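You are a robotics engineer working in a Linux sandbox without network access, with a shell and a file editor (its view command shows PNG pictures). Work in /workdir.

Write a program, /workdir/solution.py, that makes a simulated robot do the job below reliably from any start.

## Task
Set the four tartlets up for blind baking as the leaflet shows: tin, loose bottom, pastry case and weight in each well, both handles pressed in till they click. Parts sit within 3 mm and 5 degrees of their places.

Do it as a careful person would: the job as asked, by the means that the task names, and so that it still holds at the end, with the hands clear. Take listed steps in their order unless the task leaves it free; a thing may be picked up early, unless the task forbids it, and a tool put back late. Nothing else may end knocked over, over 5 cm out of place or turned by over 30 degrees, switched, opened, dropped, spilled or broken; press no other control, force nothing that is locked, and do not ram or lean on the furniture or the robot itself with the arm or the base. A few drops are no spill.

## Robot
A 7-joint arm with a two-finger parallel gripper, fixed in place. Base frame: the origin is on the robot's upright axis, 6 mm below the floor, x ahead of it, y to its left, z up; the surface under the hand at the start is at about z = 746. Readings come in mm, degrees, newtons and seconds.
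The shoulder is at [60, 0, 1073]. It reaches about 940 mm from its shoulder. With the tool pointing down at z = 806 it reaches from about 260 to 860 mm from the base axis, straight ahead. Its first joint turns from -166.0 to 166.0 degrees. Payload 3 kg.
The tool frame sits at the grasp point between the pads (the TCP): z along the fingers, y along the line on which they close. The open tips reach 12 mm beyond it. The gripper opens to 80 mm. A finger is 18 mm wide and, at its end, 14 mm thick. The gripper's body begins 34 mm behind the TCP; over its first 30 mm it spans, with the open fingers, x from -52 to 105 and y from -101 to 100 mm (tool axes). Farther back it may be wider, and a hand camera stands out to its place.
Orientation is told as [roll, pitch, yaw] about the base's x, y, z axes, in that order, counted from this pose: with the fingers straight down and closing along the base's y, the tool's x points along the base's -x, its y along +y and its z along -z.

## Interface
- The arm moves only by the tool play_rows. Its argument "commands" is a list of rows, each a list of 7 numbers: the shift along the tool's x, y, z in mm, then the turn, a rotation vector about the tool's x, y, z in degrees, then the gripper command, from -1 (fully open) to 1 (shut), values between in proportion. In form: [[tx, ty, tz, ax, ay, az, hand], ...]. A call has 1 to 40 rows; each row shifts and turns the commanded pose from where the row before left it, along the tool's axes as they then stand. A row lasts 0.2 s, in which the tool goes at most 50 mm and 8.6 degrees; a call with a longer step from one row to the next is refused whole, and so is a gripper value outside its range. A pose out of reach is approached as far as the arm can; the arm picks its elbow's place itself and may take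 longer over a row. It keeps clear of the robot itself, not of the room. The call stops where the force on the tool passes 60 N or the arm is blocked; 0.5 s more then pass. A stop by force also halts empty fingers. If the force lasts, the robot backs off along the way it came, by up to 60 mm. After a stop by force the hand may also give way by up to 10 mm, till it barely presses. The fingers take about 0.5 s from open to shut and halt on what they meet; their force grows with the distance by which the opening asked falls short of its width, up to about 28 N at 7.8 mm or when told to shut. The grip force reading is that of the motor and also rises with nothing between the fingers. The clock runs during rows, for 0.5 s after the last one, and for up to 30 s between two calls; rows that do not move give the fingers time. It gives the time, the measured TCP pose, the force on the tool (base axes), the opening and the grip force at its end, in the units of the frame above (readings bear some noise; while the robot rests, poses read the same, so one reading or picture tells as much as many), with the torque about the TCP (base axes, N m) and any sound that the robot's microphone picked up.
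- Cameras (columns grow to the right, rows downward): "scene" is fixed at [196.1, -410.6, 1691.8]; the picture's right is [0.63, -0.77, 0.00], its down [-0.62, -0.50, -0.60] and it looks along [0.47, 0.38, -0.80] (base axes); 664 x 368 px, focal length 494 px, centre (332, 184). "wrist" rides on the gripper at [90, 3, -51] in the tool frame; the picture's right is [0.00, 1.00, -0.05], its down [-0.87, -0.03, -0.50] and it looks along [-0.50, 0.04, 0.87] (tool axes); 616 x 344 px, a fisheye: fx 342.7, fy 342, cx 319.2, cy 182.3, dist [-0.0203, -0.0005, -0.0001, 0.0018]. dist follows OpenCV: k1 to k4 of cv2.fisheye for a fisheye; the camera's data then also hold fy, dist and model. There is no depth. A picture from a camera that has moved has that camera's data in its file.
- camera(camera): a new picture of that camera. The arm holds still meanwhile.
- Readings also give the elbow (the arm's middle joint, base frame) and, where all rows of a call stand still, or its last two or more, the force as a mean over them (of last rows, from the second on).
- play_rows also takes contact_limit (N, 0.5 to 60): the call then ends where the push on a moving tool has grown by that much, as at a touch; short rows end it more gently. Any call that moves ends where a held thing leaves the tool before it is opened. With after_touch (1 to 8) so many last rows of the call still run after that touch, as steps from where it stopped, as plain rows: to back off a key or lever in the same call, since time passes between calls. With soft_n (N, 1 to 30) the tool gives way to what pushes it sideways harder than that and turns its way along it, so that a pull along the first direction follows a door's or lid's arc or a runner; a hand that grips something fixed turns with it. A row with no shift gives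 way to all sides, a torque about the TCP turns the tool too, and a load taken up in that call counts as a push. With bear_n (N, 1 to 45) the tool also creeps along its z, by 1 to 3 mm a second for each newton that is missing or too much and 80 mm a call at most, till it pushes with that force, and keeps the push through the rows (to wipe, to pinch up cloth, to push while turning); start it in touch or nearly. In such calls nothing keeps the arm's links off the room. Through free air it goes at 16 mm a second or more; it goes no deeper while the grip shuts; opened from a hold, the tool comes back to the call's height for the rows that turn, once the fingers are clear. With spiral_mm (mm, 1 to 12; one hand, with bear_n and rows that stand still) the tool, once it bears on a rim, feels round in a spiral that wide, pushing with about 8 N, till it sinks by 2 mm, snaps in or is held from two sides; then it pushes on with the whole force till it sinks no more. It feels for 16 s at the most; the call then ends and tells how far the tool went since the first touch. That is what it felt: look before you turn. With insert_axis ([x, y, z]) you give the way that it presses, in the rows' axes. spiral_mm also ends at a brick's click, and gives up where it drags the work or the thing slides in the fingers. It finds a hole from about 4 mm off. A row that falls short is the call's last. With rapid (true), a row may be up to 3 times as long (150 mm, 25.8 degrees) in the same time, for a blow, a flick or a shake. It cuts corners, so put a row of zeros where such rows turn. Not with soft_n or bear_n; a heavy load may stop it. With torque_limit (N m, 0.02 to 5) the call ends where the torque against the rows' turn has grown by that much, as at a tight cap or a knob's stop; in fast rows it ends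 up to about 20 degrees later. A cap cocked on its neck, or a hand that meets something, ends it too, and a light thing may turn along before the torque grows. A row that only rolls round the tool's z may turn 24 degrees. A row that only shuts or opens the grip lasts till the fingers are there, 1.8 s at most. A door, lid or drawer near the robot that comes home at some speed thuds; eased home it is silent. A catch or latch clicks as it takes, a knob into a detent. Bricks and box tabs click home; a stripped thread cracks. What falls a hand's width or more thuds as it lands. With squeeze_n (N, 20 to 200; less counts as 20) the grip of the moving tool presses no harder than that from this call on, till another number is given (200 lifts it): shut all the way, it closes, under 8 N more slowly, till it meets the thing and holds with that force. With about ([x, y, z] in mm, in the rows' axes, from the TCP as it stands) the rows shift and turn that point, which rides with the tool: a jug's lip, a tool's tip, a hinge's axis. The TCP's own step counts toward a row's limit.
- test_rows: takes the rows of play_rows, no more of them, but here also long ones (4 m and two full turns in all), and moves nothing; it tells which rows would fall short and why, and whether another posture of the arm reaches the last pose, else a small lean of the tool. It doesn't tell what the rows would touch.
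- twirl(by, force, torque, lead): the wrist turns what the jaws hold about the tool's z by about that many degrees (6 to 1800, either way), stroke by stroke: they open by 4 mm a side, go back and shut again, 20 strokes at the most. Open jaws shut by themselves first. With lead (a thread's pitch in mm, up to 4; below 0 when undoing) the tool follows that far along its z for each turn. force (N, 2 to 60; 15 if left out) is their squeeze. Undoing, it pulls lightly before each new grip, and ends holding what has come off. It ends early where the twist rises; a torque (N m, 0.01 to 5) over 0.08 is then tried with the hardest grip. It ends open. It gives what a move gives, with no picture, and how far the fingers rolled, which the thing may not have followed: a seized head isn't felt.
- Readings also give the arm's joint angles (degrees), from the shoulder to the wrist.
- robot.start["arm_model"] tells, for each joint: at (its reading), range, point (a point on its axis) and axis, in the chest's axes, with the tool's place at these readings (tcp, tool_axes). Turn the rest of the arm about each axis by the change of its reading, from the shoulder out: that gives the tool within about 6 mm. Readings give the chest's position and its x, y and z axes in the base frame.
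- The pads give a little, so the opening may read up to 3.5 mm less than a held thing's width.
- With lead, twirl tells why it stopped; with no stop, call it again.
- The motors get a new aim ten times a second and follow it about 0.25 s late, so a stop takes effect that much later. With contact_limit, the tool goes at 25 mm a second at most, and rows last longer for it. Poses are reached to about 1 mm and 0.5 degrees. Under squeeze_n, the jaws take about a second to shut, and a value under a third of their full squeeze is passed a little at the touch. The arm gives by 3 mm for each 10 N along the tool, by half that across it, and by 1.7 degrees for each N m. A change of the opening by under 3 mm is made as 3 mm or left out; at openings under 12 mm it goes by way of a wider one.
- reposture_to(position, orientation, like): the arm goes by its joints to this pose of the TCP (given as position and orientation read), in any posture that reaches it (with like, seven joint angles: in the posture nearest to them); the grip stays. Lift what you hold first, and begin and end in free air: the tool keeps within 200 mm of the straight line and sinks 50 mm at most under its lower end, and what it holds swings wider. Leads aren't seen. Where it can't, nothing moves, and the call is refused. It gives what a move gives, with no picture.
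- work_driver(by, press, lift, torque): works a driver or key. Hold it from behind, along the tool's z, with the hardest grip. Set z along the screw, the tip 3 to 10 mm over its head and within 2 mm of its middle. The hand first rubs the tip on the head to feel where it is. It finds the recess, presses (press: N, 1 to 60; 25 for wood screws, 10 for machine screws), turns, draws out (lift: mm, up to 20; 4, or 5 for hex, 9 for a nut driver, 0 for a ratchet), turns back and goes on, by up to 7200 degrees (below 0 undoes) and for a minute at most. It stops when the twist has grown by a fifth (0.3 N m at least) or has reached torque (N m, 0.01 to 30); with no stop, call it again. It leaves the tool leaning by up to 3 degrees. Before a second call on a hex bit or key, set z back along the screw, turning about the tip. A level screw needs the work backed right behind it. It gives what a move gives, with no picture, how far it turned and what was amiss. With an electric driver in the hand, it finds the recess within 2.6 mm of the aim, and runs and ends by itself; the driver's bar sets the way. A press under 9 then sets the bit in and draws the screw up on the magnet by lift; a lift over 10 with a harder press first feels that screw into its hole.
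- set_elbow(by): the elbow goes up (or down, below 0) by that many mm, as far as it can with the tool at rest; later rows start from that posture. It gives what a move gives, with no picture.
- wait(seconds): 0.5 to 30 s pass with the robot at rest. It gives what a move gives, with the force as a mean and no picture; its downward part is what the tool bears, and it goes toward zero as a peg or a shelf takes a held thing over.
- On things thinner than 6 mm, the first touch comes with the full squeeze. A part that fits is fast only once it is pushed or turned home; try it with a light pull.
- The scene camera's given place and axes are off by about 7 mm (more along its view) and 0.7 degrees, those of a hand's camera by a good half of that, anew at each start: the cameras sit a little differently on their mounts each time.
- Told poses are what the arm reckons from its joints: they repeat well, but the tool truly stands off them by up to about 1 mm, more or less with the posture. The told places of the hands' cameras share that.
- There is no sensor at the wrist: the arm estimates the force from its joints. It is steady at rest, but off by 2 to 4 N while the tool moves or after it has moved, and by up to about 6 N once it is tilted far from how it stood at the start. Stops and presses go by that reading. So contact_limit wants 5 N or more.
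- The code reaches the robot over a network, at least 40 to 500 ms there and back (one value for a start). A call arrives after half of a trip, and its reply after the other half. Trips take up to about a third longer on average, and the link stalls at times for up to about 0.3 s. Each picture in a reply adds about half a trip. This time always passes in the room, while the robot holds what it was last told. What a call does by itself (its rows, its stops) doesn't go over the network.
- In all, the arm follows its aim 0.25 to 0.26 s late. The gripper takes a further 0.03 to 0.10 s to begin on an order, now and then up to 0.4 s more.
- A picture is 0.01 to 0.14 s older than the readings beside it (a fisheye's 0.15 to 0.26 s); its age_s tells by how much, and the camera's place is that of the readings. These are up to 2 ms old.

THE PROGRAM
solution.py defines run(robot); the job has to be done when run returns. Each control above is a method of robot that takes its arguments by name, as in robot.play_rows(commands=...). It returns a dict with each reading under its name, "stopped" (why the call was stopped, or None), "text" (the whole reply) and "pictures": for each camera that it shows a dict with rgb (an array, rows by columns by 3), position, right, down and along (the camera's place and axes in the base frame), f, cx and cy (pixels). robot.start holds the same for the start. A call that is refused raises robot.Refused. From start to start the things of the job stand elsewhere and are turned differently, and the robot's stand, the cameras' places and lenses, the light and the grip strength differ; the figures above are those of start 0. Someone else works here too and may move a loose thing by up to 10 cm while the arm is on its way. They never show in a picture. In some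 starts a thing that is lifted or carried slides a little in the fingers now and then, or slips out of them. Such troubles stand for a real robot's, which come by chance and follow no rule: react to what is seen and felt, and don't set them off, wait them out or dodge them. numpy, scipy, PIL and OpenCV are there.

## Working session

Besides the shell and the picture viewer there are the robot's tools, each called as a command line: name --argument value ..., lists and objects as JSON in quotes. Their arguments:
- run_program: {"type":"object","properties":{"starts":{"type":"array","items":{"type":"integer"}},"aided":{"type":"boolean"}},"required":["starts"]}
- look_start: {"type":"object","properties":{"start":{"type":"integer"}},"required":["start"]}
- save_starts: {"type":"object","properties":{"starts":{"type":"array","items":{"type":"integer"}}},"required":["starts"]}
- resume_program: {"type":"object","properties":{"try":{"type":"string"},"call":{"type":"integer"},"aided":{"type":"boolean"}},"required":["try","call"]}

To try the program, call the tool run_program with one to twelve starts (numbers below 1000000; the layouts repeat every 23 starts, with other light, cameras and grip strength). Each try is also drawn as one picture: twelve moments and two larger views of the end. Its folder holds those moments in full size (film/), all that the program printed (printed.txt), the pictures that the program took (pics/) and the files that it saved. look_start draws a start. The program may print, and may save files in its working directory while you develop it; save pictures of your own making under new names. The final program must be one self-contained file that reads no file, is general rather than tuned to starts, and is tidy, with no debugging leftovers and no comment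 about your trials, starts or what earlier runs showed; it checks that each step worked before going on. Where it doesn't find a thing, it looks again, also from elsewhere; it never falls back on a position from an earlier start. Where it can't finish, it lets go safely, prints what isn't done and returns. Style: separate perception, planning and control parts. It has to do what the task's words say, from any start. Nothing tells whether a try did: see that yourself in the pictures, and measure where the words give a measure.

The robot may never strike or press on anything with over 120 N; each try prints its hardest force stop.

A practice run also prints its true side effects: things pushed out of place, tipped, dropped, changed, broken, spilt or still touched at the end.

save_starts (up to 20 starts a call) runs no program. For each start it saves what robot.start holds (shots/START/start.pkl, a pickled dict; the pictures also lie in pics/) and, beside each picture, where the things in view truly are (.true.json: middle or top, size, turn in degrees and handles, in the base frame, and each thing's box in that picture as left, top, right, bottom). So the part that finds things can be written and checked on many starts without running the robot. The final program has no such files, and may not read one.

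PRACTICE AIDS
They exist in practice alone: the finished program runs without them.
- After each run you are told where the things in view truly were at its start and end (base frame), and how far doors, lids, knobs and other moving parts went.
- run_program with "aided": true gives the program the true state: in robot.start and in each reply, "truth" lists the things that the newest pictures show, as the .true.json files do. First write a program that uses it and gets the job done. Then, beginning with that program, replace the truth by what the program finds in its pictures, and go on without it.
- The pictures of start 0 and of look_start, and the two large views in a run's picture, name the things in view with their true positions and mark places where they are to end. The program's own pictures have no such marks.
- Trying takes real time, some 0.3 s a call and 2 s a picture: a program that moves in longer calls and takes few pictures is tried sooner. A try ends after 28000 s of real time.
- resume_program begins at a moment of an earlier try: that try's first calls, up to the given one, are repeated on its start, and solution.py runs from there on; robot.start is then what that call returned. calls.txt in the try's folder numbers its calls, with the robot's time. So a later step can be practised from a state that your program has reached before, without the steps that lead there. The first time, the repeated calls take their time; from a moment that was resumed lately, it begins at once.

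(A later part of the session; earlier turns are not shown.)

```bash
cd /workdir && cat src/k_job.py
```

```text
# ======================================================================================================
# The job
# ======================================================================================================

class Bench:
    """Knows where everything is, and sends the camera round to keep that knowledge fresh.

    Load is the part in the fingers. Strangers are parts that were glimpsed where none should be, and doubts are
    points at which something unforeseen has happened.
    """

    ROUGH_TABLE_HEIGHT, SURVEY_HEIGHT, FINGER_REACH = 746.0, 1215.0, 12.5
    WHOLE_AREA = (-330, -520), (220, 520)

    def __init__(self, arm, arm_model):
        self.arm, self.arm_model = arm, arm_model
        self.tray = self.finder = self.load = self.grip = None
        self.parts, self.strangers, self.doubts, self.pedestals, self.clutter = [], [], [], [], np.zeros((0, 3))
        self.seated, self.clicked = set(), set()

    # ---- what is known

    def others(self, part):
        return [other for other in self.parts if other is not part]

    def lying_on(self, part):
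        return [other for other in self.parts if other is not self.load and other.middle[2] > part.middle[2] - 9
                and other.pose[2, 3] > part.pose[2, 3] + 0.5 and level_distance(other.middle, part.middle) < 30]

    def seating(self):
        """The slots that are filled, each with its part. A part counts only if those under it are in place too.

        A seat leaves little play, so a part that has been seen in it counts until it is clearly out.
        """
        def play(part):
            return (4.5, 10) if part in self.seated or part.kind.family == "handle" else (2.5, 4)

        filled = {}
        for slot in self.tray.slots:
            under = [other for other in self.tray.slots if other.place == slot.place and other.kind.seat < slot.kind.seat]
            if all(other in filled for other in under):
                filled.update((slot, part) for part in self.others(self.load)
                              if part.kind is slot.kind and part.is_at(self.tray.seat(slot), *play(part)))
        self.seated = set(filled.values())
        return filled

    def loose(self):
        seated = self.seating().values()
        return [part for part in self.parts if part not in seated]

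    def open_slots(self):
        filled = self.seating()
        return [slot for slot in self.tray.slots if slot not in filled]

    def unpressed(self):
        return [part for part in self.seating().values() if part.kind.family == "handle" and part not in self.clicked]

    def missing(self):
        """The kinds of which fewer parts are known than the tray takes."""
        return [kind for kind in KINDS
                if sum(slot.kind is kind for slot in self.tray.slots) > sum(part.kind is kind for part in self.parts)]

    def area_round(self, point, reach):
        place = apply(inverse(self.tray.board), point)[:2]
        return place - reach, place + reach

    def planner(self, without=None):
        return Planner(Room(self.arm_model, self.tray, self.clutter, self.pedestals, self.others(without) + self.strangers))

    # ---- going and looking

    def follow_load(self):
        self.load.pose = self.arm.pose @ inverse(self.grip.pose)

    def travel(self, target):
        """Goes to a pose by a clear way."""
        boxes = []
        if self.load:
            cloud = apply(inverse(self.grip.pose), self.load.kind.shape.cloud)
            boxes.append((cloud.min(0), cloud.max(0)))
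        path = self.planner(self.load).room.route(self.arm.pose, target, max(self.arm.opening, self.arm.width), boxes)
        if path is None:
            raise Setback("there is no clear way")
        if not self.arm.follow(path):
            raise Setback("the arm was stopped on its way")

    def look_at(self, target, offset, twists=(0, -45, 45, -90, 90)):
        """A list with a new view of a point from about an offset, or an empty one if there is no room for it."""
        tool = self.planner().viewpoint(self.arm.camera, target, offset, self.arm.pose, self.arm.opening, twists)
        if tool is None:
            return []
        self.travel(tool)
        return [self.arm.look()]

    def look_round(self, point, height):
        target = np.array([*point[:2], self.tray.board[2, 3] + 10])
        offsets = height * np.array([(-0.1, -0.45, 1), (-0.5, 0, 1), (-0.1, 0.45, 1)])
        return [view for offset in offsets for view in self.look_at(target, offset)]

    def look_from_above(self, frame, sights):
        """Views from high over everything; a sight is the camera's place and its target's, as x and y of a frame."""
        views = []
        for eye, target in sights:
            eye, target = apply(frame, [*eye, 0]), apply(frame, [*target, 0])
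            eye[2], target[2] = self.SURVEY_HEIGHT, self.ROUGH_TABLE_HEIGHT
            while self.arm_model.posture(tool := aimed(self.arm.camera, eye, target))[1] > 1 and eye[0] > 300:
                eye[:2] *= 0.97
            if tool[2, 3] > self.arm.pose[2, 3] + 5:
                self.arm.move(shifted(self.arm.pose, (tool[2, 3] - self.arm.pose[2, 3]) * Z))
            self.arm.move(tool)
            views.append(self.arm.look())
        return views

    def scan_board(self, height):
        targets = [(-130, 290), (60, 320), (50, 190), (-150, 0), (50, -190), (60, -320), (-130, -290)]
        return [view for target in targets
                for view in self.look_at(apply(self.tray.board, [*target, 0]), (-50, 0, height), (0, -30, 30))]

    def fingertips_over(self, point, twists, part=None):
        """Brings the shut fingers close over a point; gives the tool's pose at which they would touch it."""
        planner, axes = self.planner(part), self.tray.pose[:3, :3]
        tool = min((pose_of(point + self.FINGER_REACH * Z, axes @ turn(twist * Z) @ FINGERS_DOWN) for twist in twists),
                   key=lambda pose: planner.stance_cost(pose, 0) + gap_between(pose, self.arm.pose)[1] / 400)
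        self.arm.opening = 0.0
        self.travel(shifted(tool, 35 * Z))
        self.arm.settle(shifted(tool, 10 * Z))
        return tool

    def feel_tray_height(self):
        tool = self.fingertips_over(apply(self.tray.pose, [0, 90, 0]), (90, 60))
        if self.arm.lower(shifted(tool, -12 * Z), 1) < 1.5:
            raise Setback("the tray wasn't felt")
        height = self.arm.pose[2, 3] - self.FINGER_REACH
        self.arm.move(shifted(self.arm.pose, 40 * Z))
        self.arm.opening = 80.0
        return height

    # ---- finding things

    def find_tray(self):
        side, views = np.copysign(1, self.arm.pose[1, 3]), []
        for eye, target in ((520, 680), (450, 560), (560, 800)):
            row = self.look_from_above(np.eye(4), [((eye, y), (target, y)) for y in side * np.linspace(400, -400, 5)])
            tray, side, views = Tray.find(row, self.ROUGH_TABLE_HEIGHT - TABLE_TOP), -side, views + row
            if tray.support > Tray.LEAST_SUPPORT:
                return tray, views
        raise Setback("the tray wasn't found")

    def survey(self):
        """Finds the tray, calibrates the camera on it, and finds the parts and whatever else stands about."""
        side = np.copysign(1, self.arm.pose[1, 3])
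        views = self.look_from_above(np.eye(4), [((300, y), (340, y)) for y in side * np.linspace(480, -480, 6)])
        tray, row = self.find_tray()
        views += row + self.look_from_above(tray.board, np.array([
            [(-40, 400), (60, 480)], [(-110, 300), (-300, 300)], [(-110, 0), (-300, 0)],
            [(-110, -300), (-300, -300)], [(-40, -400), (60, -480)]]) * [1, side])
        self.tray, self.clutter = tray, find_clutter(tray, views, [])
        for twist, offset in ((0, (10, 0, 240)), (-75, (-30, 110, 210)), (-75, (-55, 190, 170)),
                              (0, (-115, 0, 180)), (90, (0, -200, 165)), (90, (0, -40, 235))):
            views += self.look_at(tray.pose[:3, 3], offset, (twist, 0.7 * twist))
        nearest = Finder.best_views(views, tray.pose[:3, 3], 9)
        tray.calibrate(nearest)
        tray.calibrate(nearest, self.feel_tray_height())
        for view in views:
            view.free = view.clear_of_fingers()
        self.finder = Finder(tray, views)
        views += self.scan_board(270)
        self.add_found(views)
        self.clutter = find_clutter(tray, views, self.parts)

    def add_found(self, views, point=None):
        """Looks for the missing parts, first for those that lie in a usual way.

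        Near a given point, a part may have fallen onto another. Without one, the whole board is searched.
        """
        everywhere = point is None
        area = self.WHOLE_AREA if everywhere else self.area_round(point, 150)
        for any_way, least in ((False, Finder.FAIR_SUPPORT), (True, Finder.LEAST_SUPPORT)):
            kinds, least = self.missing(), least if everywhere else Finder.GOOD_SUPPORT
            known = [part for part in self.parts if any(part.kind.family == kind.family for kind in kinds)
                     or (everywhere and not self.tray.is_under(part.middle))]
            for part in self.finder.find(views, kinds, area, known, any_way) if kinds and views else ():
                if part.kind in self.missing() and part.support > least:
                    self.parts.append(part)
                    if part.kind.family == "bottom" and abs(self.finder.depth(part) + PEDESTAL_HEIGHT) < 3:
                        self.pedestals.append(part.pose[:3, 3])
        self.strangers = [stranger for stranger in self.strangers
                          if all(level_distance(stranger.middle, part.middle) > 20 for part in self.parts)]

    def search(self, point):
        """Looks for the missing parts, first near a point and then all over the board."""
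        views = self.look_round(point, 260)
        self.add_found(views, point)
        if self.missing():
            self.recount(views)

    def recount(self, views=()):
        views = [*views, *self.scan_board(300)]
        self.update(self.loose(), views)
        self.add_found(views)
        self.strangers = []

    # ---- checking things

    def confirm(self, part, views):
        """Updates a part's pose from new views; tells whether it was still there."""
        seen = self.finder.refit(part, views, self.others(part))
        if seen:
            part.pose, part.support = part.nearest_like(seen.pose), seen.support
        return bool(seen)

    def update(self, parts, views):
        """Updates parts from the top of each stack down to the first one in place; forgets those that have gone."""
        gone = []
        for part in sorted(parts, key=lambda part: len(self.lying_on(part))):
            cover, showing = self.lying_on(part), Finder.best_views(views, part.middle, 3)
            if showing and set(cover) <= set(self.loose()) and not self.confirm(part, showing) and not cover:
                gone.append(part)
        self.parts = [part for part in self.parts if part not in gone]

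    def shift_tray(self, pose):
        for part in self.others(self.load):
            if self.tray.is_under(part.middle):
                part.pose = pose @ inverse(self.tray.pose) @ part.pose
        self.tray.pose = pose

    def track_tray(self, views):
        """Follows a small shift of the tray; tells whether it is still there."""
        pose, support = fit_pose(self.tray.shape, self.tray.pose, views, Tray.SLIDING, (4, 2, 1.5), self.parts)
        if support > Tray.LEAST_SUPPORT:
            self.shift_tray(pose)
        return support > Tray.LEAST_SUPPORT

    def review(self, point, reach=45):
        """Looks at what lies round a point from several sides, and for whatever has gone.

        A missing part may lie on a seated one and hide it, so the seated ones are then left as they are known.
        """
        views = self.look_round(point, 140 + 0.7 * reach)
        if views and self.tray.is_under(point) and not self.track_tray(views):
            self.shift_tray(self.find_tray()[0].pose)
        parts = self.loose() if self.missing() else [part for part in self.parts if part not in self.clicked]
        self.update([part for part in parts if level_distance(part.middle, point) < reach], views)
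        if self.missing():
            self.search(point)

    def note_strangers(self, view, point):
        """Notes parts beside a point that somebody may have moved there."""
        kinds = {part.kind for part in self.others(self.load)
                 if 30 < level_distance(part.middle, point) < 190 and not self.tray.is_under(part.middle)}
        known = self.parts + self.strangers
        self.strangers += [thing for thing in self.finder.find([view], kinds, self.area_round(point, 90), known)
                           if thing.support > Finder.GOOD_SUPPORT and not self.tray.is_under(thing.middle)
                           and all(level_distance(thing.middle, other.middle) > 30 for other in known)]

    def see_load(self, view):
        """Updates the grip from a view of the load; tells whether that still sits much as it did."""
        self.follow_load()
        load, squeeze = self.load, self.arm.width / self.grip.width if self.load.kind.family == "case" else 1.0
        seen = self.finder.in_hand(load, view, min(squeeze, 1.0))
        if not seen:
            raise Setback(f"the {load.kind.name} has shifted in the fingers")
        steady = seen.is_at(load.pose, 4, 8)
        load.pose = load.nearest_like(seen.pose)
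        self.grip = self.grip._replace(pose=inverse(load.pose) @ self.arm.pose)
        return steady

    def trouble(self, point, reason):
        self.doubts.append(point)
        return Setback(reason)


class Job:
    """Works through the leaflet's steps."""

    STEPS = ["tin", "bottom", "case", "weight", "handle"]
    MOST_TRIES = 14
    CARRY_HEIGHT, PASTRY_SQUEEZES = 33.0, (3.2, 3.2, 4.0, 4.8)
    GUIDING_PRESS, HARDEST_PRESS = 11.0, 50.0

    def __init__(self, robot):
        self.arm = Arm(robot)
        self.bench = Bench(self.arm, ArmModel(robot.start))
        self.parked, self.failures, self.failed_picks = collections.Counter(), collections.Counter(), []

    def run(self):
        """Goes on until a last look finds everything in place, or until many tries in a row have led nowhere."""
        bench = self.bench
        bench.survey()
        fewest, tries = len(self.undone()), 0
        while tries < self.MOST_TRIES:
            try:
                self.recover()
                if tries in (6, 10):
                    bench.recount()
                if not self.undone():
                    bench.review(bench.tray.pose[:3, 3], 110)
                    if not self.undone():
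                        return
                self.advance()
            except Setback as setback:
                print(f"Trying again: {setback}.")
            left = len(self.undone())
            fewest, tries = min(left, fewest), 0 if left < fewest else tries + 1

    def undone(self):
        if not self.bench.finder:
            return ["the whole job"]
        return ([f"{slot.kind.name} not in place" for slot in self.bench.open_slots()]
                + ["handle not clicked in" for _ in self.bench.unpressed()])

    def advance(self):
        """Clears away what lies askew on the tray, or else does the next thing that the leaflet asks for."""
        bench, slots = self.bench, self.bench.open_slots()
        family = min((slot.kind.family for slot in slots), key=self.STEPS.index, default="handle")
        strays = [part for part in bench.loose() if bench.tray.is_under(part.cloud, -6).any()]
        due = [part for part in bench.loose() if part.kind.family == family]
        if strays:
            part = max(strays, key=lambda part: part.cloud[:, 2].max() - 3 * self.failures[part])
        elif family == "handle" and bench.unpressed():
            return self.press_in(bench.unpressed()[0])
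        elif due:
            # Square parts go first, as their grip needs more room.
            part = min(due, key=lambda part: (self.failures[part], not self.parked[part], part.kind.form != "square",
                                              level_distance(part.middle, bench.tray.pose[:3, 3])))
        else:
            return bench.recount()
        slots = [slot for slot in slots if slot.kind is part.kind and slot.kind.family == family]
        under = [slot for slot in slots if level_distance(bench.tray.seat(slot)[:3, 3], part.middle) < 10]
        self.failures[part] += 1
        if family == "bottom" and under:
            self.tamp(part, under[0])
        else:
            self.transfer(part, slots)
        self.failures[part] -= 1

    # ---- choosing how

    def seat_goals(self, part, slots):
        seats = [self.bench.tray.seat(slot) for slot in slots]
        return [(seat @ symmetry, level_distance(seat[:3, 3], part.middle) / 100)
                for seat in seats for symmetry in part.kind.turns(15)]

    def parking_goals(self, part):
        """Where a part may wait. A handle has to lie so that it can be taken by a leg and stood up."""
        bench, planner = self.bench, self.bench.planner(part)
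        free = [top for top in bench.pedestals if all(level_distance(top, other.middle) > 40 for other in bench.others(part))]
        goals = planner.parking_goals(part.kind, free)
        if part.kind.family != "handle":
            return goals
        seats = self.seat_goals(part, [slot for slot in bench.open_slots() if slot.kind is part.kind])
        onward = [planner.plan(Thing(part.kind, goal), seats, True, self.arm.pose) for goal, _ in goals[::2]]
        return [(goal, cost + onward[k // 2].cost) for k, (goal, cost) in enumerate(goals) if onward[k // 2]]

    def plan(self, part, slots):
        """A plan that takes a part to a slot, or else to where that gets easier; and which of the two it does."""
        planner, start = self.bench.planner(part), self.arm.pose
        direct = slots and planner.plan(part, self.seat_goals(part, slots), True, start, self.failed_picks)
        patience = -40 if part.kind.family == "handle" and abs(part.pose[2, 1]) < 0.995 else 20 * self.parked[part]
        if direct and direct.cost < 15 + patience:
            return direct, True
        parking = planner.plan(part, self.parking_goals(part), False, start, self.failed_picks)
        if direct and (not parking or direct.cost < parking.cost + 10 + patience):
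            return direct, True
        if not parking:
            raise self.bench.trouble(part.middle, f"there is no room to take the {part.kind.name}")
        return parking, False

    # ---- moving parts

    def transfer(self, part, slots):
        plan, direct = self.approach(part, slots)
        self.take(part, plan)
        if direct:
            self.insert(part, slots)
        else:
            self.park(part)

    def approach(self, part, slots):
        """Brings the open hand over a part and checks that the part is where the plan takes it to be."""
        arm, bench, views = self.arm, self.bench, []
        for _ in range(3):
            (plan, direct), planned = self.plan(part, slots), part.pose
            arm.opening = plan.opening
            self.failed_picks.append(plan.pick)
            if part.pose[2, 2] < 0.998 and not views:
                twist = lean_and_twist(inverse(bench.tray.board) @ plan.pick)[1]
                views = bench.look_at(part.middle, (0, 0, 190), (twist, twist - 40, twist + 40))
            bench.travel(Planner.above(plan.pick, Planner.HOVER))
            self.failed_picks.pop()
            views.append(arm.look())
            if not bench.confirm(part, views):
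                break
            strangers = len(bench.strangers)
            bench.note_strangers(views[-1], plan.pick[:3, 3])
            if part.is_at(planned, 4, 6) and len(bench.strangers) == strangers:
                return plan._replace(pick=part.pose @ inverse(planned) @ plan.pick), direct
        raise bench.trouble(part.middle, f"the {part.kind.name} isn't where it was")

    def take(self, part, plan):
        """Grips a part and lifts it. Pastry is only pinched lightly; for low things the fingers feel for the ground."""
        arm, bench, width = self.arm, self.bench, plan.grip.width
        tips = apply(plan.pick, box_points(finger_boxes(width), 2))
        self.failed_picks.append(plan.pick)
        arm.settle(Planner.above(plan.pick, 25))
        if (tips[:, 2] - bench.tray.ground(tips)).min() < 1.7:
            arm.feel(Planner.above(plan.pick, 5))
            arm.lower(Planner.above(plan.pick, -4), 1)
        else:
            arm.feel(plan.pick)
        arrived = gap_between(arm.pose, plan.pick)[0] < 3.5
        if arrived:
            squeeze = self.PASTRY_SQUEEZES[:self.failures[part]][-1] if part.kind.family == "case" else 20
            arm.set_opening(max(0.0, width - squeeze))
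        if not (arrived and arm.holds() and -14 < arm.width - width < 6):
            arm.set_opening(plan.opening)
            raise bench.trouble(part.middle, f"the {part.kind.name} wasn't gripped")
        self.failed_picks.pop()
        pose = Thing(part.kind, plan.pick @ inverse(plan.grip.pose)).nearest_like(part.pose)
        held = inverse(arm.pose) @ pose
        held[1, 3] = (inverse(plan.pick) @ pose)[1, 3]
        bench.load, bench.grip = part, plan.grip._replace(pose=inverse(held))
        arm.move(self.carrying(arm.pose), 12)

    def carrying(self, tool):
        """A pose raised until the load would pass over whatever lies on the board."""
        lowest = Thing(self.bench.load.kind, tool @ inverse(self.bench.grip.pose)).cloud[:, 2].min()
        return Planner.above(tool, max(18.0, self.bench.tray.board[2, 3] + self.CARRY_HEIGHT - lowest))

    def check_hold(self):
        if not self.arm.holds():
            raise Setback(f"the {self.bench.load.kind.name} slipped out")

    def best_place(self, goals):
        """The best of some goals for the load as it is held, and the tool's pose for letting go there."""
        bench = self.bench
        places = list(bench.planner(bench.load).places(bench.load.kind, bench.grip, goals))
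        if not places:
            raise Setback(f"there is no room to put the {bench.load.kind.name} down")
        return min(places, key=lambda place: place[0] + gap_between(self.arm.pose, place[2])[1] / 200)[1:]

    def bring_over(self, goals):
        """Carries the load over the best of some goals and sees how it sits in the fingers; gives goal and view."""
        for _ in range(4):
            self.check_hold()
            goal, tool = self.best_place(goals)
            self.bench.travel(self.carrying(tool))
            self.check_hold()
            view = self.arm.look()
            if self.bench.see_load(view):
                return goal, view
        raise Setback(f"the {self.bench.load.kind.name} keeps sliding")

    def lower_onto(self, goal, tries, press=0.0):
        """Lowers the load onto a goal, if need be with a press; tells how much too high it ends."""
        _, tool = self.best_place([(self.bench.load.nearest_like(goal), 0)])
        self.arm.settle(Planner.above(tool, 16), 1.0)
        self.check_hold()
        if self.arm.lower(tool, tries) > 2.5 and press:
            self.arm.press(press, tool[2, 3] + 2)
        return self.arm.pose[2, 3] - tool[2, 3]

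    def insert(self, part, slots):
        """Lowers the load into a slot. If it catches, it is seen to again; a handle is then tried a little aside."""
        bench, clicks, is_handle = self.bench, self.arm.clicks, part.kind.family == "handle"
        for aside in (0, 2, -2, 0, 4, -4) if is_handle else (0, 0):
            before = bench.tray.pose
            goal, view = self.bring_over(self.seat_goals(part, slots))
            slots = [min(slots, key=lambda slot: level_distance(bench.tray.seat(slot)[:3, 3], goal[:3, 3]))]
            if not bench.track_tray([view]):
                raise bench.trouble(goal[:3, 3], "the tray isn't where it was")
            goal = bench.tray.pose @ inverse(before) @ goal
            if self.lower_onto(goal @ pose_of(aside * Y), *((1, self.GUIDING_PRESS) if is_handle else (4,))) < 2.5:
                self.let_go(goal)
                if part not in bench.seating().values():
                    bench.doubts = [part.middle]
                if self.arm.clicks > clicks:
                    bench.clicked.add(part)
                return
            self.arm.move(self.carrying(self.arm.pose), 12)
        raise bench.trouble(goal[:3, 3], f"the {part.kind.name} doesn't go in")

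    def park(self, part):
        bench = self.bench
        for _ in range(3):
            strangers = len(bench.strangers)
            goal, view = self.bring_over(self.parking_goals(part))
            bench.note_strangers(view, goal[:3, 3])
            if len(bench.strangers) == strangers:
                break
        self.lower_onto(goal, 1)
        self.let_go(goal)
        self.parked[part] += 1

    def let_go(self, goal):
        """Opens the fingers a little, draws them off, and checks that the part has stayed at its goal."""
        arm, bench, part = self.arm, self.bench, self.bench.load
        arm.set_opening(release_opening(bench.grip.width))
        bench.load, part.pose = None, goal
        if arm.pose[2, 2] > -0.6:
            arm.move(arm.pose @ pose_of(-30 * Z))
        arm.move(Planner.above(arm.pose, Planner.HOVER))
        if not bench.confirm(part, [arm.look()]):
            bench.doubts.append(part.middle)

    # ---- pressing

    def tamp(self, bottom, slot):
        """Rubs lightly on a loose bottom that has caught in its tin, so that it slides down flat."""
        arm, seat = self.arm, self.bench.tray.seat(slot)
        tool = self.bench.fingertips_over(seat[:3, 3] + 12 * Z, range(-90, 91, 30), bottom)
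        twist = turn_vector(bottom.nearest_like(seat)[:3, :3] @ bottom.pose[:3, :3].T)[2]
        arm.lower(shifted(tool, -14 * Z), 2)
        shift = np.clip(seat[:3, 3] - bottom.middle, -2, 2) * [1, 1, 0] - 2 * Z
        arm.move(pose_of(arm.pose[:3, 3] + shift, turn(np.clip(twist, -20, 20) * Z) @ arm.pose[:3, :3]))
        arm.move(shifted(arm.pose, 50 * Z))
        self.bench.doubts.append(bottom.middle)

    def press_in(self, handle):
        """Presses on the middle of a handle's bar until it clicks."""
        arm, clicks = self.arm, self.arm.clicks
        slot = next(slot for slot, part in self.bench.seating().items() if part is handle)
        top = apply(self.bench.tray.seat(slot), handle.kind.shape.cloud[:, 2].max() * Z)
        tool = self.bench.fingertips_over(top, (0, 90, -90), handle)
        arm.lower(shifted(tool, -5 * Z), 1)
        arm.press(self.HARDEST_PRESS, tool[2, 3] - 3.5)
        arm.move(shifted(arm.pose, 70 * Z))
        if arm.clicks == clicks:
            raise self.bench.trouble(handle.middle, "the handle didn't click")
        self.bench.clicked.add(handle)

    # ---- getting out of trouble

    def free_hand(self):
        """Puts down what is still held, by feel if need be; forgets a part that has slipped out; and lifts the hand."""
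        arm, bench, part = self.arm, self.bench, self.bench.load
        if part and arm.holds():
            with contextlib.suppress(Setback):
                self.park(part)
        if bench.load and arm.holds():
            arm.feel(shifted(arm.pose, (bench.tray.board[2, 3] + TABLE_TOP - arm.pose[2, 3]) * Z))
            self.let_go(arm.pose @ inverse(bench.grip.pose))
        elif bench.load:
            bench.follow_load()
            bench.parts.remove(part)
            bench.doubts.append(part.middle)
            bench.load = None
            arm.set_opening(release_opening(bench.grip.width))
        if arm.pose[2, 3] < bench.tray.board[2, 3] + 55:
            arm.feel(Planner.above(arm.pose, 35))

    def recover(self):
        self.free_hand()
        while self.bench.doubts:
            self.bench.review(self.bench.doubts.pop())

    def withdraw(self):
        if self.bench.finder:
            self.free_hand()
            self.bench.travel(self.bench.planner().room.hub)


def run(robot):
    job = Job(robot)
    for stage in (job.run, job.withdraw):
        try:
            stage()
        except Setback as reason:
            print(f"Stopped: {reason}.")
    print("Not done: " + "; ".join(job.undone()) + "." if job.undone() else "Done.")
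```

```bash
cd /workdir && cat src/j_control.py src/g_arm.py
```

```text
# ======================================================================================================
# Control
# ======================================================================================================

class Setback(Exception):
    """A step didn't work out."""


class Arm:
    """Moves the robot. Every move is counted from the measured pose, so errors don't add up."""

    TOUCH = 7.0

    def __init__(self, robot):
        self.robot, self.reply, self.calibration = robot, robot.start, Calibration()
        self.opening, self.clicks = self.width, 0
        self.told_camera = inverse(self.pose) @ self.view(robot.start).told

    @property
    def pose(self):
        axes = Rotation.from_euler("xyz", self.reply["orientation"], degrees=True).as_matrix()
        return pose_of(self.reply["position"], axes @ FINGERS_DOWN)

    @property
    def width(self):
        return self.reply["grip_width"]

    @property
    def force(self):
        return np.array(self.reply["wrist_force"])

    @property
    def camera(self):
        return self.told_camera @ self.calibration.mount

    def view(self, reply):
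        return View(reply["pictures"]["wrist"], self.pose, self.width, self.calibration)

    def note(self, reply):
        self.reply = reply
        self.clicks += bool(re.search(r"heard.*(snap|click)", reply["text"]))

    def look(self):
        """A new view. A picture is older than its readings, so the arm has to come to rest first."""
        self.note(self.robot.wait(seconds=0.5))
        return self.view(self.robot.camera(camera="wrist"))

    def play(self, poses, **options):
        hand = float(np.clip(1 - self.opening / 40, -1, 1))
        steps = [inverse(a) @ b for a, b in itertools.pairwise([self.pose, *poses])]
        rows = [[*step[:3, 3].tolist(), *turn_vector(step[:3, :3]).tolist(), hand] for step in steps]
        try:
            self.note(self.robot.play_rows(commands=rows, **options))
        except self.robot.Refused as refusal:
            raise Setback(f"a move was refused ({refusal})") from refusal

    def holds(self):
        """Whether something is between the fingers. A light grip hardly shows, so a low reading is taken again."""
        for _ in range(4):
            if self.reply["grasp_force"] > 0.45:
                return self.width > 3
            self.play([self.pose])
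        return False

    def follow(self, poses, **options):
        """Goes through poses, one a row; tells whether it got to the end. A light grip may be reported lost in error."""
        alarms = 0
        while poses:
            poses = [*poses_between(self.pose, poses[0], 48, 8.4), *poses[1:]]
            self.play(poses[:40], **options)
            alarm = re.search(r"row (\d+).*left the tool", self.reply["stopped"] or "")
            if self.reply["stopped"] and not (alarm and self.holds() and alarms < 10):
                return False
            poses, alarms = (poses[int(alarm[1]) - 1:], alarms + 1) if alarm else (poses[40:], alarms)
        return True

    def move(self, target, step=40):
        return self.follow(poses_between(self.pose, target, step, 8))

    def feel(self, target, step=40):
        """Moves slowly and stops at a touch."""
        self.follow(poses_between(self.pose, target, step, 8), contact_limit=self.TOUCH)

    def settle(self, target, within=1.3):
        """Moves to a near pose and corrects what is left over."""
        for _ in range(3):
            distance, angle = gap_between(self.pose, target)
            if distance > within or angle > 0.7 * within:
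                self.feel(target)
        if max(gap_between(self.pose, target)) > 3:
            raise Setback("the hand fell short of a pose")

    def lower(self, target, tries=4):
        """Feels its way down to a pose, going on from where slopes lead it; tells how much too high it ends."""
        for _ in range(tries):
            before = self.pose[2, 3]
            self.feel(target, 2.5)
            left = self.pose[2, 3] - target[2, 3]
            if left < 1.5 or before - self.pose[2, 3] < 0.3:
                break
            target = shifted(self.pose, -left * Z)
        return left

    def set_opening(self, opening):
        self.opening = opening
        self.play([self.pose])

    def press(self, most, lowest):
        """Presses down with a growing force, yielding sideways, until something clicks or a height is reached."""
        clicks, at_rest, stalls = self.clicks, self.force, 0
        for _ in range(30):
            push = self.force - at_rest
            stalls += push[2] > most
            if self.clicks > clicks or self.pose[2, 3] < lowest or stalls > 3:
                break
            if not self.move(shifted(self.pose, [*np.clip(0.15 * push[:2], -1, 1), 0 if push[2] > most else -2])):
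                break


# ======================================================================================================
# Planning
# ======================================================================================================

BLOCKED = 1000.0


def shortage(room, least, ample):
    """The cost of having only so much room: 0 where it is ample, 1 at the least, BLOCKED below that."""
    return BLOCKED + least - room if room < least else max(0.0, (ample - room) / (ample - least)) ** 2


class ArmModel:
    """Tells where the arm's links lie for a pose of the tool, with the elbow up."""

    def __init__(self, start):
        model = start["arm_model"]
        points, axes = np.array(model["point"]), np.array(model["axis"])
        to_tool = model["tcp"] - points[5]
        self.shoulder = start["chest position"] + points[1]
        self.upper_arm, self.forearm = np.linalg.norm(points[[3, 4]] - points[[1, 3]], axis=1)
        self.hand_length, self.wrist_offset = to_tool @ axes[6], np.linalg.norm(np.cross(to_tool, axes[6]))
        self.crook = angle_between(points[4] - points[3], axes[4])
        self.roll_middle, self.roll_play = np.mean(model["range"][6]), np.ptp(model["range"][6]) / 2

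    def posture(self, tool):
        """The links as (start, end, radius), and a cost that grows as the arm nears its limits."""
        along = tool[:3, 2]
        knuckle = tool[:3, 3] - self.hand_length * along
        side = outward = unit(knuckle - self.shoulder)
        for _ in range(5):
            offset = unit(side - (side @ along) * along)
            wrist = knuckle - self.wrist_offset * offset
            span, line = np.linalg.norm(wrist - self.shoulder), unit(wrist - self.shoulder)
            hinge = unit(np.array([-line[1], line[0], 0]))
            cosine = (self.upper_arm ** 2 + span ** 2 - self.forearm ** 2) / (2 * self.upper_arm * span)
            elbow = self.shoulder + self.upper_arm * turn(-np.degrees(np.arccos(np.clip(cosine, -1, 1))) * hinge) @ line
            forward = turn(self.crook * hinge) @ unit(wrist - elbow)
            bend = 90 - angle_between(along, np.cross(hinge, forward))
            side = forward + max(0.0, 0.6 - bend / 50) * outward  # A wrist that straightens doesn't flip over.
        roll = wrapped(heading([-offset @ tool[:3, 0], offset @ tool[:3, 1]]) - self.roll_middle)
        cost = (3 * shortage(self.upper_arm + self.forearm - span, 3, 20) + 8 * shortage(bend, -20, 30)
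                + shortage(self.roll_play - abs(roll), 8, 25))
        across = np.cross(along, offset)
        links = [(self.shoulder, elbow, 60), (elbow - 50 * hinge, elbow + 50 * hinge, 60),
                 (wrist - self.forearm * forward, wrist, 60), (wrist - 70 * across, wrist + 70 * across, 55),
                 (wrist, knuckle, 55), (knuckle + 90 * along, knuckle - 40 * along, 55)]
        return links, cost
```

```bash
cd /workdir && cat src/e_finder.py src/h_room.py
```

```text
class Finder:
    """Finds parts by their edges, and tells their sorts apart by their looks and shapes."""

    # Bounds on redness and yellowness (against the tray's grey), brightness and the edges within a part's face.
    LOOKS = {"tin": [(-1, 0.3), (-1, 0.22), (0, 0.8), (0, 1)],
             "bottom": [(-1, 0.35), (-1, 0.22), (0.7, 9), (0, 0.15)],
             "case": [(-1, 0.5), (0.22, 9), (0.5, 9), (0, 1)],
             "weight": [(-1, 0.3), (-1, 0.18), (0.85, 9), (0.08, 1)],
             "handle": [(0.5, 9), (-9, 9), (0, 9), (0, 1)]}
    USUAL_SUPPORT = {"tin": 0.52, "bottom": 0.8, "case": 0.52, "weight": 0.58, "handle": 0.58}
    LEAST_SUPPORT, FAIR_SUPPORT, GOOD_SUPPORT = 0.55, 0.62, 0.8

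    def __init__(self, tray, views):
        self.tray = tray
        points = apply(tray.pose, [(x, y, 0) for x in range(-70, 71, 10) for y in range(-90, 91, 10)])
        grey = np.median(np.vstack([view.sample(view.colours, view.project(points[view.shows(points)]))
                                    for view in views]), 0)
        self.grey = grey / grey.mean()

    @staticmethod
    def best_views(views, point, count):
        """The views that show a point from nearest and steepest."""
        ring = point + 20 * np.array([X, Y, -X, -Y])
        views = [view for view in views if view.shows(ring).sum() >= 3]
        return sorted(views, key=lambda view: np.square(view.eye - point).sum() / (view.eye - point)[2])[:count]

    def looks(self, thing, views, hiding=()):
        body, found = thing.kind.shape.solids[0], []
        samples = [apply(thing.pose, np.vstack([body.middle + s * (body.cloud[::step] - body.middle) for s in shares]))
                   for shares, step in (([0.85], 2), ([0.2, 0.4, 0.6], 3))]
        for view in views:
            wide, inner = (view.project(points[view.shows(points, hiding)]) for points in samples)
            if min(len(wide), len(inner)) > 10:
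                red, green, blue = np.median(view.sample(view.colours, wide), 0) / self.grey + 1
                found.append([np.log(red / green), np.log(green / blue), (red + green + blue) / 3 / view.brightness,
                              clearness(np.linalg.norm(view.sample(view.edges, inner), axis=1)).mean()])
        return np.median(found, 0) if found else np.full(4, np.nan)

    def looks_right(self, thing, views, hiding=()):
        return all(low <= value <= high
                   for value, (low, high) in zip(self.looks(thing, views, hiding), self.LOOKS[thing.kind.family]))

    def spots(self, views, low, high, height):
        """Points at about a height where a ring of edges or a red bar lies, each with the bar's heading."""
        plane = Plane(self.tray.board, low, high, height, 2.0)
        open_ground = (plane.local[..., 0] < LEAFLET_FOOT) | (np.abs(plane.local[..., 1]) > LEAFLET_HALF + 10)
        field = plane.mean(views, clear_edges)
        outward = np.array([turn([0, 0, angle]) @ X for angle in range(0, 360, 4)])
        scores = open_ground * np.max([plane.match(field, radius * outward, np.cross(Z, outward), 3.5)
                                       for radius in (20, 25)], 0)
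        found = [(plane.points[place], None) for place in plane.peaks(scores, 0.15, 20)]
        redness = plane.mean(views, lambda colours: np.log((colours[..., 0] + 1) / (colours[..., 1] + 1)))[..., 0]
        blobs, count = ndimage.label(open_ground & (redness > 0.55 + np.log(self.grey[0] / self.grey[1])))
        for points in (plane.points[blobs == label] for label in range(1, count + 1)):
            if 300 < len(points) * plane.cell ** 2 < 4000:
                found.append((points.mean(0), heading(np.linalg.eigh(np.cov(points[:, :2].T))[1][:, 1])))
        return found

    def guesses(self, kind, point, bar_heading, any_way):
        """Ways in which a part may lie at a spot, as (pose, whether it is level, a bonus for being likely)."""
        tray = self.tray
        for seat in tray.seats_near(kind, point, 25):
            yield from ((seat, True, 0.06), (seat, False, 0))
        if kind.family == "handle":
            for roll, slide in itertools.product(range(0, 360, 45 if any_way else 90), (-4, 0, 4)):
                axes = turn([0, 0, bar_heading]) @ turn([roll, 0, 0])
                offset = kind.shape.middle - kind.shape.solids[0].middle + slide * X
                for level, lift in [(False, 0)] + [(True, 0)] * (roll % 90 == 0) + [(False, 18)] * any_way:
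                    yield tray.resting_pose(kind.shape, axes, point + axes @ offset, lift), level, 0.06 * level
            return
        place = apply(inverse(tray.board), point)[:2]
        inward = tray.board[:3, :2] @ (np.clip(place, BOARD_LOW + 25, BOARD_HIGH - 25) - place)
        ways = [(0 * X, 0, True, 0.06)] + [(25 * unit(np.cross(inward, Z)), 0, False, 0)] * bool(inward.any())
        ways += [(0 * X, PEDESTAL_HEIGHT, True, 0.06)] * (kind.family == "bottom")
        if any_way:
            ways += [(180 * X, 0, True, -0.06)] + [(0 * X, lift, False, 0) for lift in (0, 10, 20)]
            ways += [(tilt * turn([0, 0, angle]) @ X, lift, False, -tilt / 1000)
                     for tilt, lift in ((25, 0), (25, 12), (65, 0), (110, 0), (150, 0)) for angle in range(0, 360, 45)]
        for (tilt, lift, level, bonus), angle in itertools.product(ways, range(0, kind.period or 1, 30)):
            if kind.family != "bottom" or np.linalg.norm(tilt) < 90:
                yield tray.resting_pose(kind.shape, turn(tilt) @ turn([0, 0, angle]), point, lift), level, bonus

    def identify(self, spot, views, kinds, any_way):
        """The part that explains a spot best, or None."""
        point, bar_heading = spot
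        views = self.best_views(views, point, 4)
        tries = []
        for kind in (kind for kind in kinds if views and (kind.family == "handle") == (bar_heading is not None)):
            for pose, level, bonus in self.guesses(kind, point, bar_heading, any_way):
                spread = self.spread(pose, level)
                thing = self.fit(Thing(kind, pose), views[:3], spread, (8, 4))
                if thing.support > 0.25 and self.looks_right(thing, views):
                    tries.append((thing, spread, bonus))
        tries = [(self.fit(thing, views, spread, (4, 3, 2)), bonus)
                 for thing, spread, bonus in sorted(tries, key=lambda entry: -entry[0].support - entry[2])[:5]]
        tries = [(thing.support + bonus, thing) for thing, bonus in tries
                 if thing.support > self.LEAST_SUPPORT and self.looks_right(thing, views) and self.depth(thing) < 5]
        return max(tries, key=lambda entry: entry[0])[1] if tries else None

    def find(self, views, kinds, area, known=(), any_way=False):
        """The parts of some kinds within a rectangle of the board's frame, apart from those that are known."""
        found, kept = [], []
        for spot in (spot for height in ((2, 20, 42) if any_way else (2,)) for spot in self.spots(views, *area, height)):
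            certain = [*known, *(thing for thing in found if thing.support > self.GOOD_SUPPORT)]
            taken = [thing.middle for thing in certain if (thing.kind.family == "handle") == (spot[1] is not None)]
            if all(level_distance(spot[0], middle) > 25 for middle in taken):
                found += filter(None, [self.identify(spot, views, kinds, any_way)])
        for thing in sorted(found, key=lambda thing: -thing.support):
            if all(np.linalg.norm(thing.middle - other.middle) > 25 for other in kept):
                kept.append(thing)
        return kept

    def fit(self, thing, views, spread, reaches, **options):
        pose, support = fit_pose(thing.kind.shape, thing.pose, views, spread, reaches, **options)
        return Thing(thing.kind, pose, support / self.USUAL_SUPPORT[thing.kind.family])

    def levelled(self, thing):
        """The level pose in which a part most likely lies, and how much better another would have to fit."""
        tray = self.tray
        for seat in tray.seats_near(thing.kind, thing.middle, 10):
            return thing.nearest_like(seat), 0.2
        up = max((*thing.pose[:3, :3].T, *-thing.pose[:3, :3].T), key=lambda axis: axis[2])
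        axes = turn(swing(up, Z)) @ thing.pose[:3, :3]
        if np.ptp(tray.ground(thing.cloud)) == 0 and not tray.is_under(thing.middle) and self.depth(thing) > -5:
            return tray.resting_pose(thing.kind.shape, axes, thing.middle), 0.3
        return pose_of(thing.middle - axes @ thing.kind.shape.middle, axes), 0.1

    def refit(self, thing, views, others):
        """A part as new views show it near its last pose, or None. It is taken to be level unless it clearly isn't."""
        hiding = [other for other in others if level_distance(other.middle, thing.middle) < 90]
        pose, margin = self.levelled(thing)
        level = self.fit(Thing(thing.kind, pose), views, self.spread(pose, True), (4, 2, 1.5), hiding=hiding)
        free = [self.fit(thing, views, self.spread(pose, False), reaches, hiding=hiding)
                for reaches in ((4, 2, 1.5), (7, 4, 2, 1.5))]
        best = max(level, *free, key=lambda fit: fit.support + margin * (fit is level))
        least = self.LEAST_SUPPORT if self.looks_right(best, views, hiding) else self.GOOD_SUPPORT
        return best if best.support > least else None

    def in_hand(self, thing, view, squeeze):
        """A held part as a view shows it, or None. It may have slid, and is squeezed to a share of its width."""
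        held = inverse(view.tool) @ thing.pose
        strain = inverse(held) @ np.diag([squeeze ** -0.2, squeeze, 1, 1]) @ held

        def fit(slide, spread):
            start = Thing(thing.kind, view.tool @ small_move(slide) @ held @ strain)
            found = self.fit(start, [view], spread, (4, 2, 1), frame=view.tool)
            return Thing(thing.kind, found.pose @ inverse(strain), found.support)

        def likelihood(found):
            distance, angle = gap_between(view.tool, found.pose @ inverse(held))
            return found.support + 0.05 * (found is unturned) - 0.03 * distance - 0.006 * angle

        unturned = fit(np.zeros(6), [2, 0.5, 2, 3, 0.3, 4])
        slides = itertools.product((0, -5, 5), [0], (0, 5), [0], (0, -15, 15), [0])
        slides = np.unique([*slides, *np.diag([10, 0, -5, 0, 35, 20]), *np.diag([-10, 0, 10, 0, -35, -20])], axis=0)
        fits = [unturned, *(fit(slide, [3, 0.5, 3, 3, 10, 10]) for slide in slides)]
        return max((found for found in fits if found.support > 0.5), key=likelihood, default=None)

    def depth(self, thing):
        """How deep a part would lie in the ground."""
        cloud = thing.cloud
        return np.percentile(self.tray.ground(cloud) - cloud[:, 2], 95)

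    @staticmethod
    def spread(pose, level):
        """How free a fit is along and about a part's own axes; a level part keeps its height and its tilt."""
        upright = np.abs(pose[2, :3]) > 0.9
        return [*np.where(upright, 0.15, 6), *np.where(upright, 20, 0.05)] if level else [6, 6, 6, 20, 20, 20]


def box_distance(points, boxes):
    """The least distance between points and boxes; it is below 0 where a point is inside one."""
    beyond = np.abs(points[:, None] - boxes.mean(1)) - np.ptp(boxes, axis=1) / 2
    deepest = beyond.max(-1).min(initial=999)
    return deepest if deepest < 0 else np.sqrt(np.square(np.maximum(beyond, 0)).sum(-1).min(initial=1e6))


def link_distance(points, links):
    least = 999
    for start, end, radius in links:
        share = np.clip((points - start) @ (end - start) / np.square(end - start).sum(), 0, 1)
        squares = np.square(points - start - np.outer(share, end - start)).sum(1)
        least = min(least, np.sqrt(squares.min(initial=1e6)) - radius)
    return least


def box_points(boxes, count):
    """Points along those edges of boxes that run in y."""
    return np.array([point for low, high in boxes for point in itertools.product(
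        (low[0], high[0]), np.linspace(low[1], high[1], count), (low[2], high[2]))])


class Room:
    """All that the robot has to keep clear of. It rates poses and paths by the room that they leave."""

    HAND_POINTS = box_points(HAND_BOXES, 15)
    PEG = Solid(rings([(-PEDESTAL_HEIGHT, 10), (0, 10)])).cloud

    def __init__(self, arm_model, tray, clutter, pedestals, parts):
        self.arm_model, self.tray, self.clutter = arm_model, tray, clutter
        pegs = [*pedestals, *apply(tray.board, [(x, y, BOARD_TOP + PEDESTAL_HEIGHT) for x, y in STANDS])]
        self.low = np.vstack([apply(tray.pose, solid.cloud) for solid in tray.shape.solids[1:]]
                             + [self.PEG + top for top in pegs] + [part.cloud for part in parts])
        leaflet = [(LEAFLET_FOOT + LEAFLET_LEAN * z, y, z) for z in np.linspace(TABLE_TOP, LEAFLET_TOP, 28)
                   for y in np.linspace(-LEAFLET_HALF, LEAFLET_HALF, 30)]
        sill = [(TABLE_HIGH[0], y, z) for y in range(-600, 601, 20) for z in (70, 100, 130)]
        self.high = apply(tray.board, leaflet + sill)
        self.hub = tray.board @ pose_of([-90, 0, 230], FINGERS_DOWN)

    def height_over_ground(self, points):
        return (points[:, 2] - self.tray.ground(points, 2)).min()

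    def tip_room(self, tool, boxes):
        """How far boxes in the tool's frame are from the nearest thing, and from the ground."""
        near = apply(inverse(tool), self.low[np.square(self.low - tool[:3, 3]).sum(1) < 120 ** 2])
        near = near[((near > boxes.min((0, 1)) - 20) & (near < boxes.max((0, 1)) + 20)).all(1)]
        return box_distance(near, boxes), self.height_over_ground(apply(tool, box_points(boxes, 2)))

    def cost(self, tool, opening, load=(), ample=5):
        """How tight a pose is. Load holds boxes round what is carried; ample is the room wanted for the fingers."""
        links, cost = self.arm_model.posture(tool)
        if cost >= BLOCKED:
            return cost
        tips, palm = np.array([*finger_boxes(opening), *load]), apply(tool, [0, 0, -50])
        low, high, clutter = (apply(inverse(tool), points[np.square(points - palm).sum(1) < reach ** 2])
                              for points, reach in ((self.low[::3], 145), (self.high, 165), (self.clutter, 200)))
        beside, under = self.tip_room(tool, tips)
        hand_room = min(box_distance(low[low[:, 2] < -18], HAND_BOXES), link_distance(self.low[::20], links[2:]),
                        self.height_over_ground(apply(tool, self.HAND_POINTS)))
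        leaflet_room, clutter_room = (min(box_distance(near, np.vstack([tips, HAND_BOXES])), link_distance(points, links))
                                      for near, points in ((high, self.high), (clutter, self.clutter)))
        return (cost + 4 * shortage(beside, 0, ample) + shortage(under, 0.5, ample / 2) + 3 * shortage(hand_room, 2, 15)
                + 8 * shortage(leaflet_room, 0, 25) + 40 * max(0.0, 1 - clutter_room / 60) ** 3)

    def path(self, start, end, opening, load=()):
        """The poses along the best way between two poses, or None."""
        best, best_cost = None, np.inf
        middle = apply(inverse(self.tray.board), (start[:3, 3] + end[:3, 3]) / 2)
        ways = itertools.product((0, 20, 45, 90, 160, 260, 360), (None, -70), (False, True))
        for cost, lift, lane, long_way in sorted(((lift / 25 + 2 * bool(lane) + 8 * long_way, lift, lane, long_way)
                                                  for lift, lane, long_way in ways), key=lambda way: way[0]):
            height = min(start[2, 3], end[2, 3]) + lift
            top_start, top_end = (shifted(pose, max(0, height - pose[2, 3]) * Z) for pose in (start, end))
            bow = (lane - middle[0] if lane else 0) * self.tray.board[:3, 0]
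            poses = [*poses_between(start, top_start, 25, 8), *sweep(top_start, top_end, bow, long_way),
                     *poses_between(top_end, end, 25, 8)]
            poses = [pose for pose in poses if min(max(gap_between(pose, other)) for other in (start, end)) > 1] + [end]
            for pose in poses[:-1]:
                if cost >= best_cost:
                    break
                step = self.cost(pose, opening, load, 20)
                cost += step if step < BLOCKED else np.inf
            if cost < best_cost:
                best, best_cost = poses, cost
        return best

    def route(self, start, end, opening, load=()):
        """A path, if need be by way of a roomy place over the tray; or None."""
        if direct := self.path(start, end, opening, load):
            return direct
        there, onward = self.path(start, self.hub, opening, load), self.path(self.hub, end, opening, load)
        return there and onward and [*there, *onward]


def lean_and_twist(pose):
    """A tool's axes as a lean from the vertical (a rotation vector) after a turn about the vertical."""
    lean = swing(-Z, pose[:3, 2])
    return lean, heading(-(turn(-lean) @ pose[:3, 0]))


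def sweep(start, end, bow, long_way):
    """Poses along a bowed line after start up to end, between which the tool's lean and twist change evenly."""
    (lean, twist), (end_lean, end_twist) = lean_and_twist(start), lean_and_twist(end)
    spin = wrapped(end_twist - twist)
    spin -= long_way * np.copysign(360, spin)
    length = np.hypot(gap_between(start, end)[0], 2.5 * np.linalg.norm(bow))
    count = int(max(length / 30, np.linalg.norm([*(end_lean - lean), spin]) / 7.5)) + 1
    return [pose_of(start[:3, 3] + s * (end[:3, 3] - start[:3, 3]) + np.sin(np.pi * s) * bow,
                    turn(lean + s * (end_lean - lean)) @ turn((twist + s * spin) * Z) @ FINGERS_DOWN)
            for s in np.arange(1, count + 1) / count]
```

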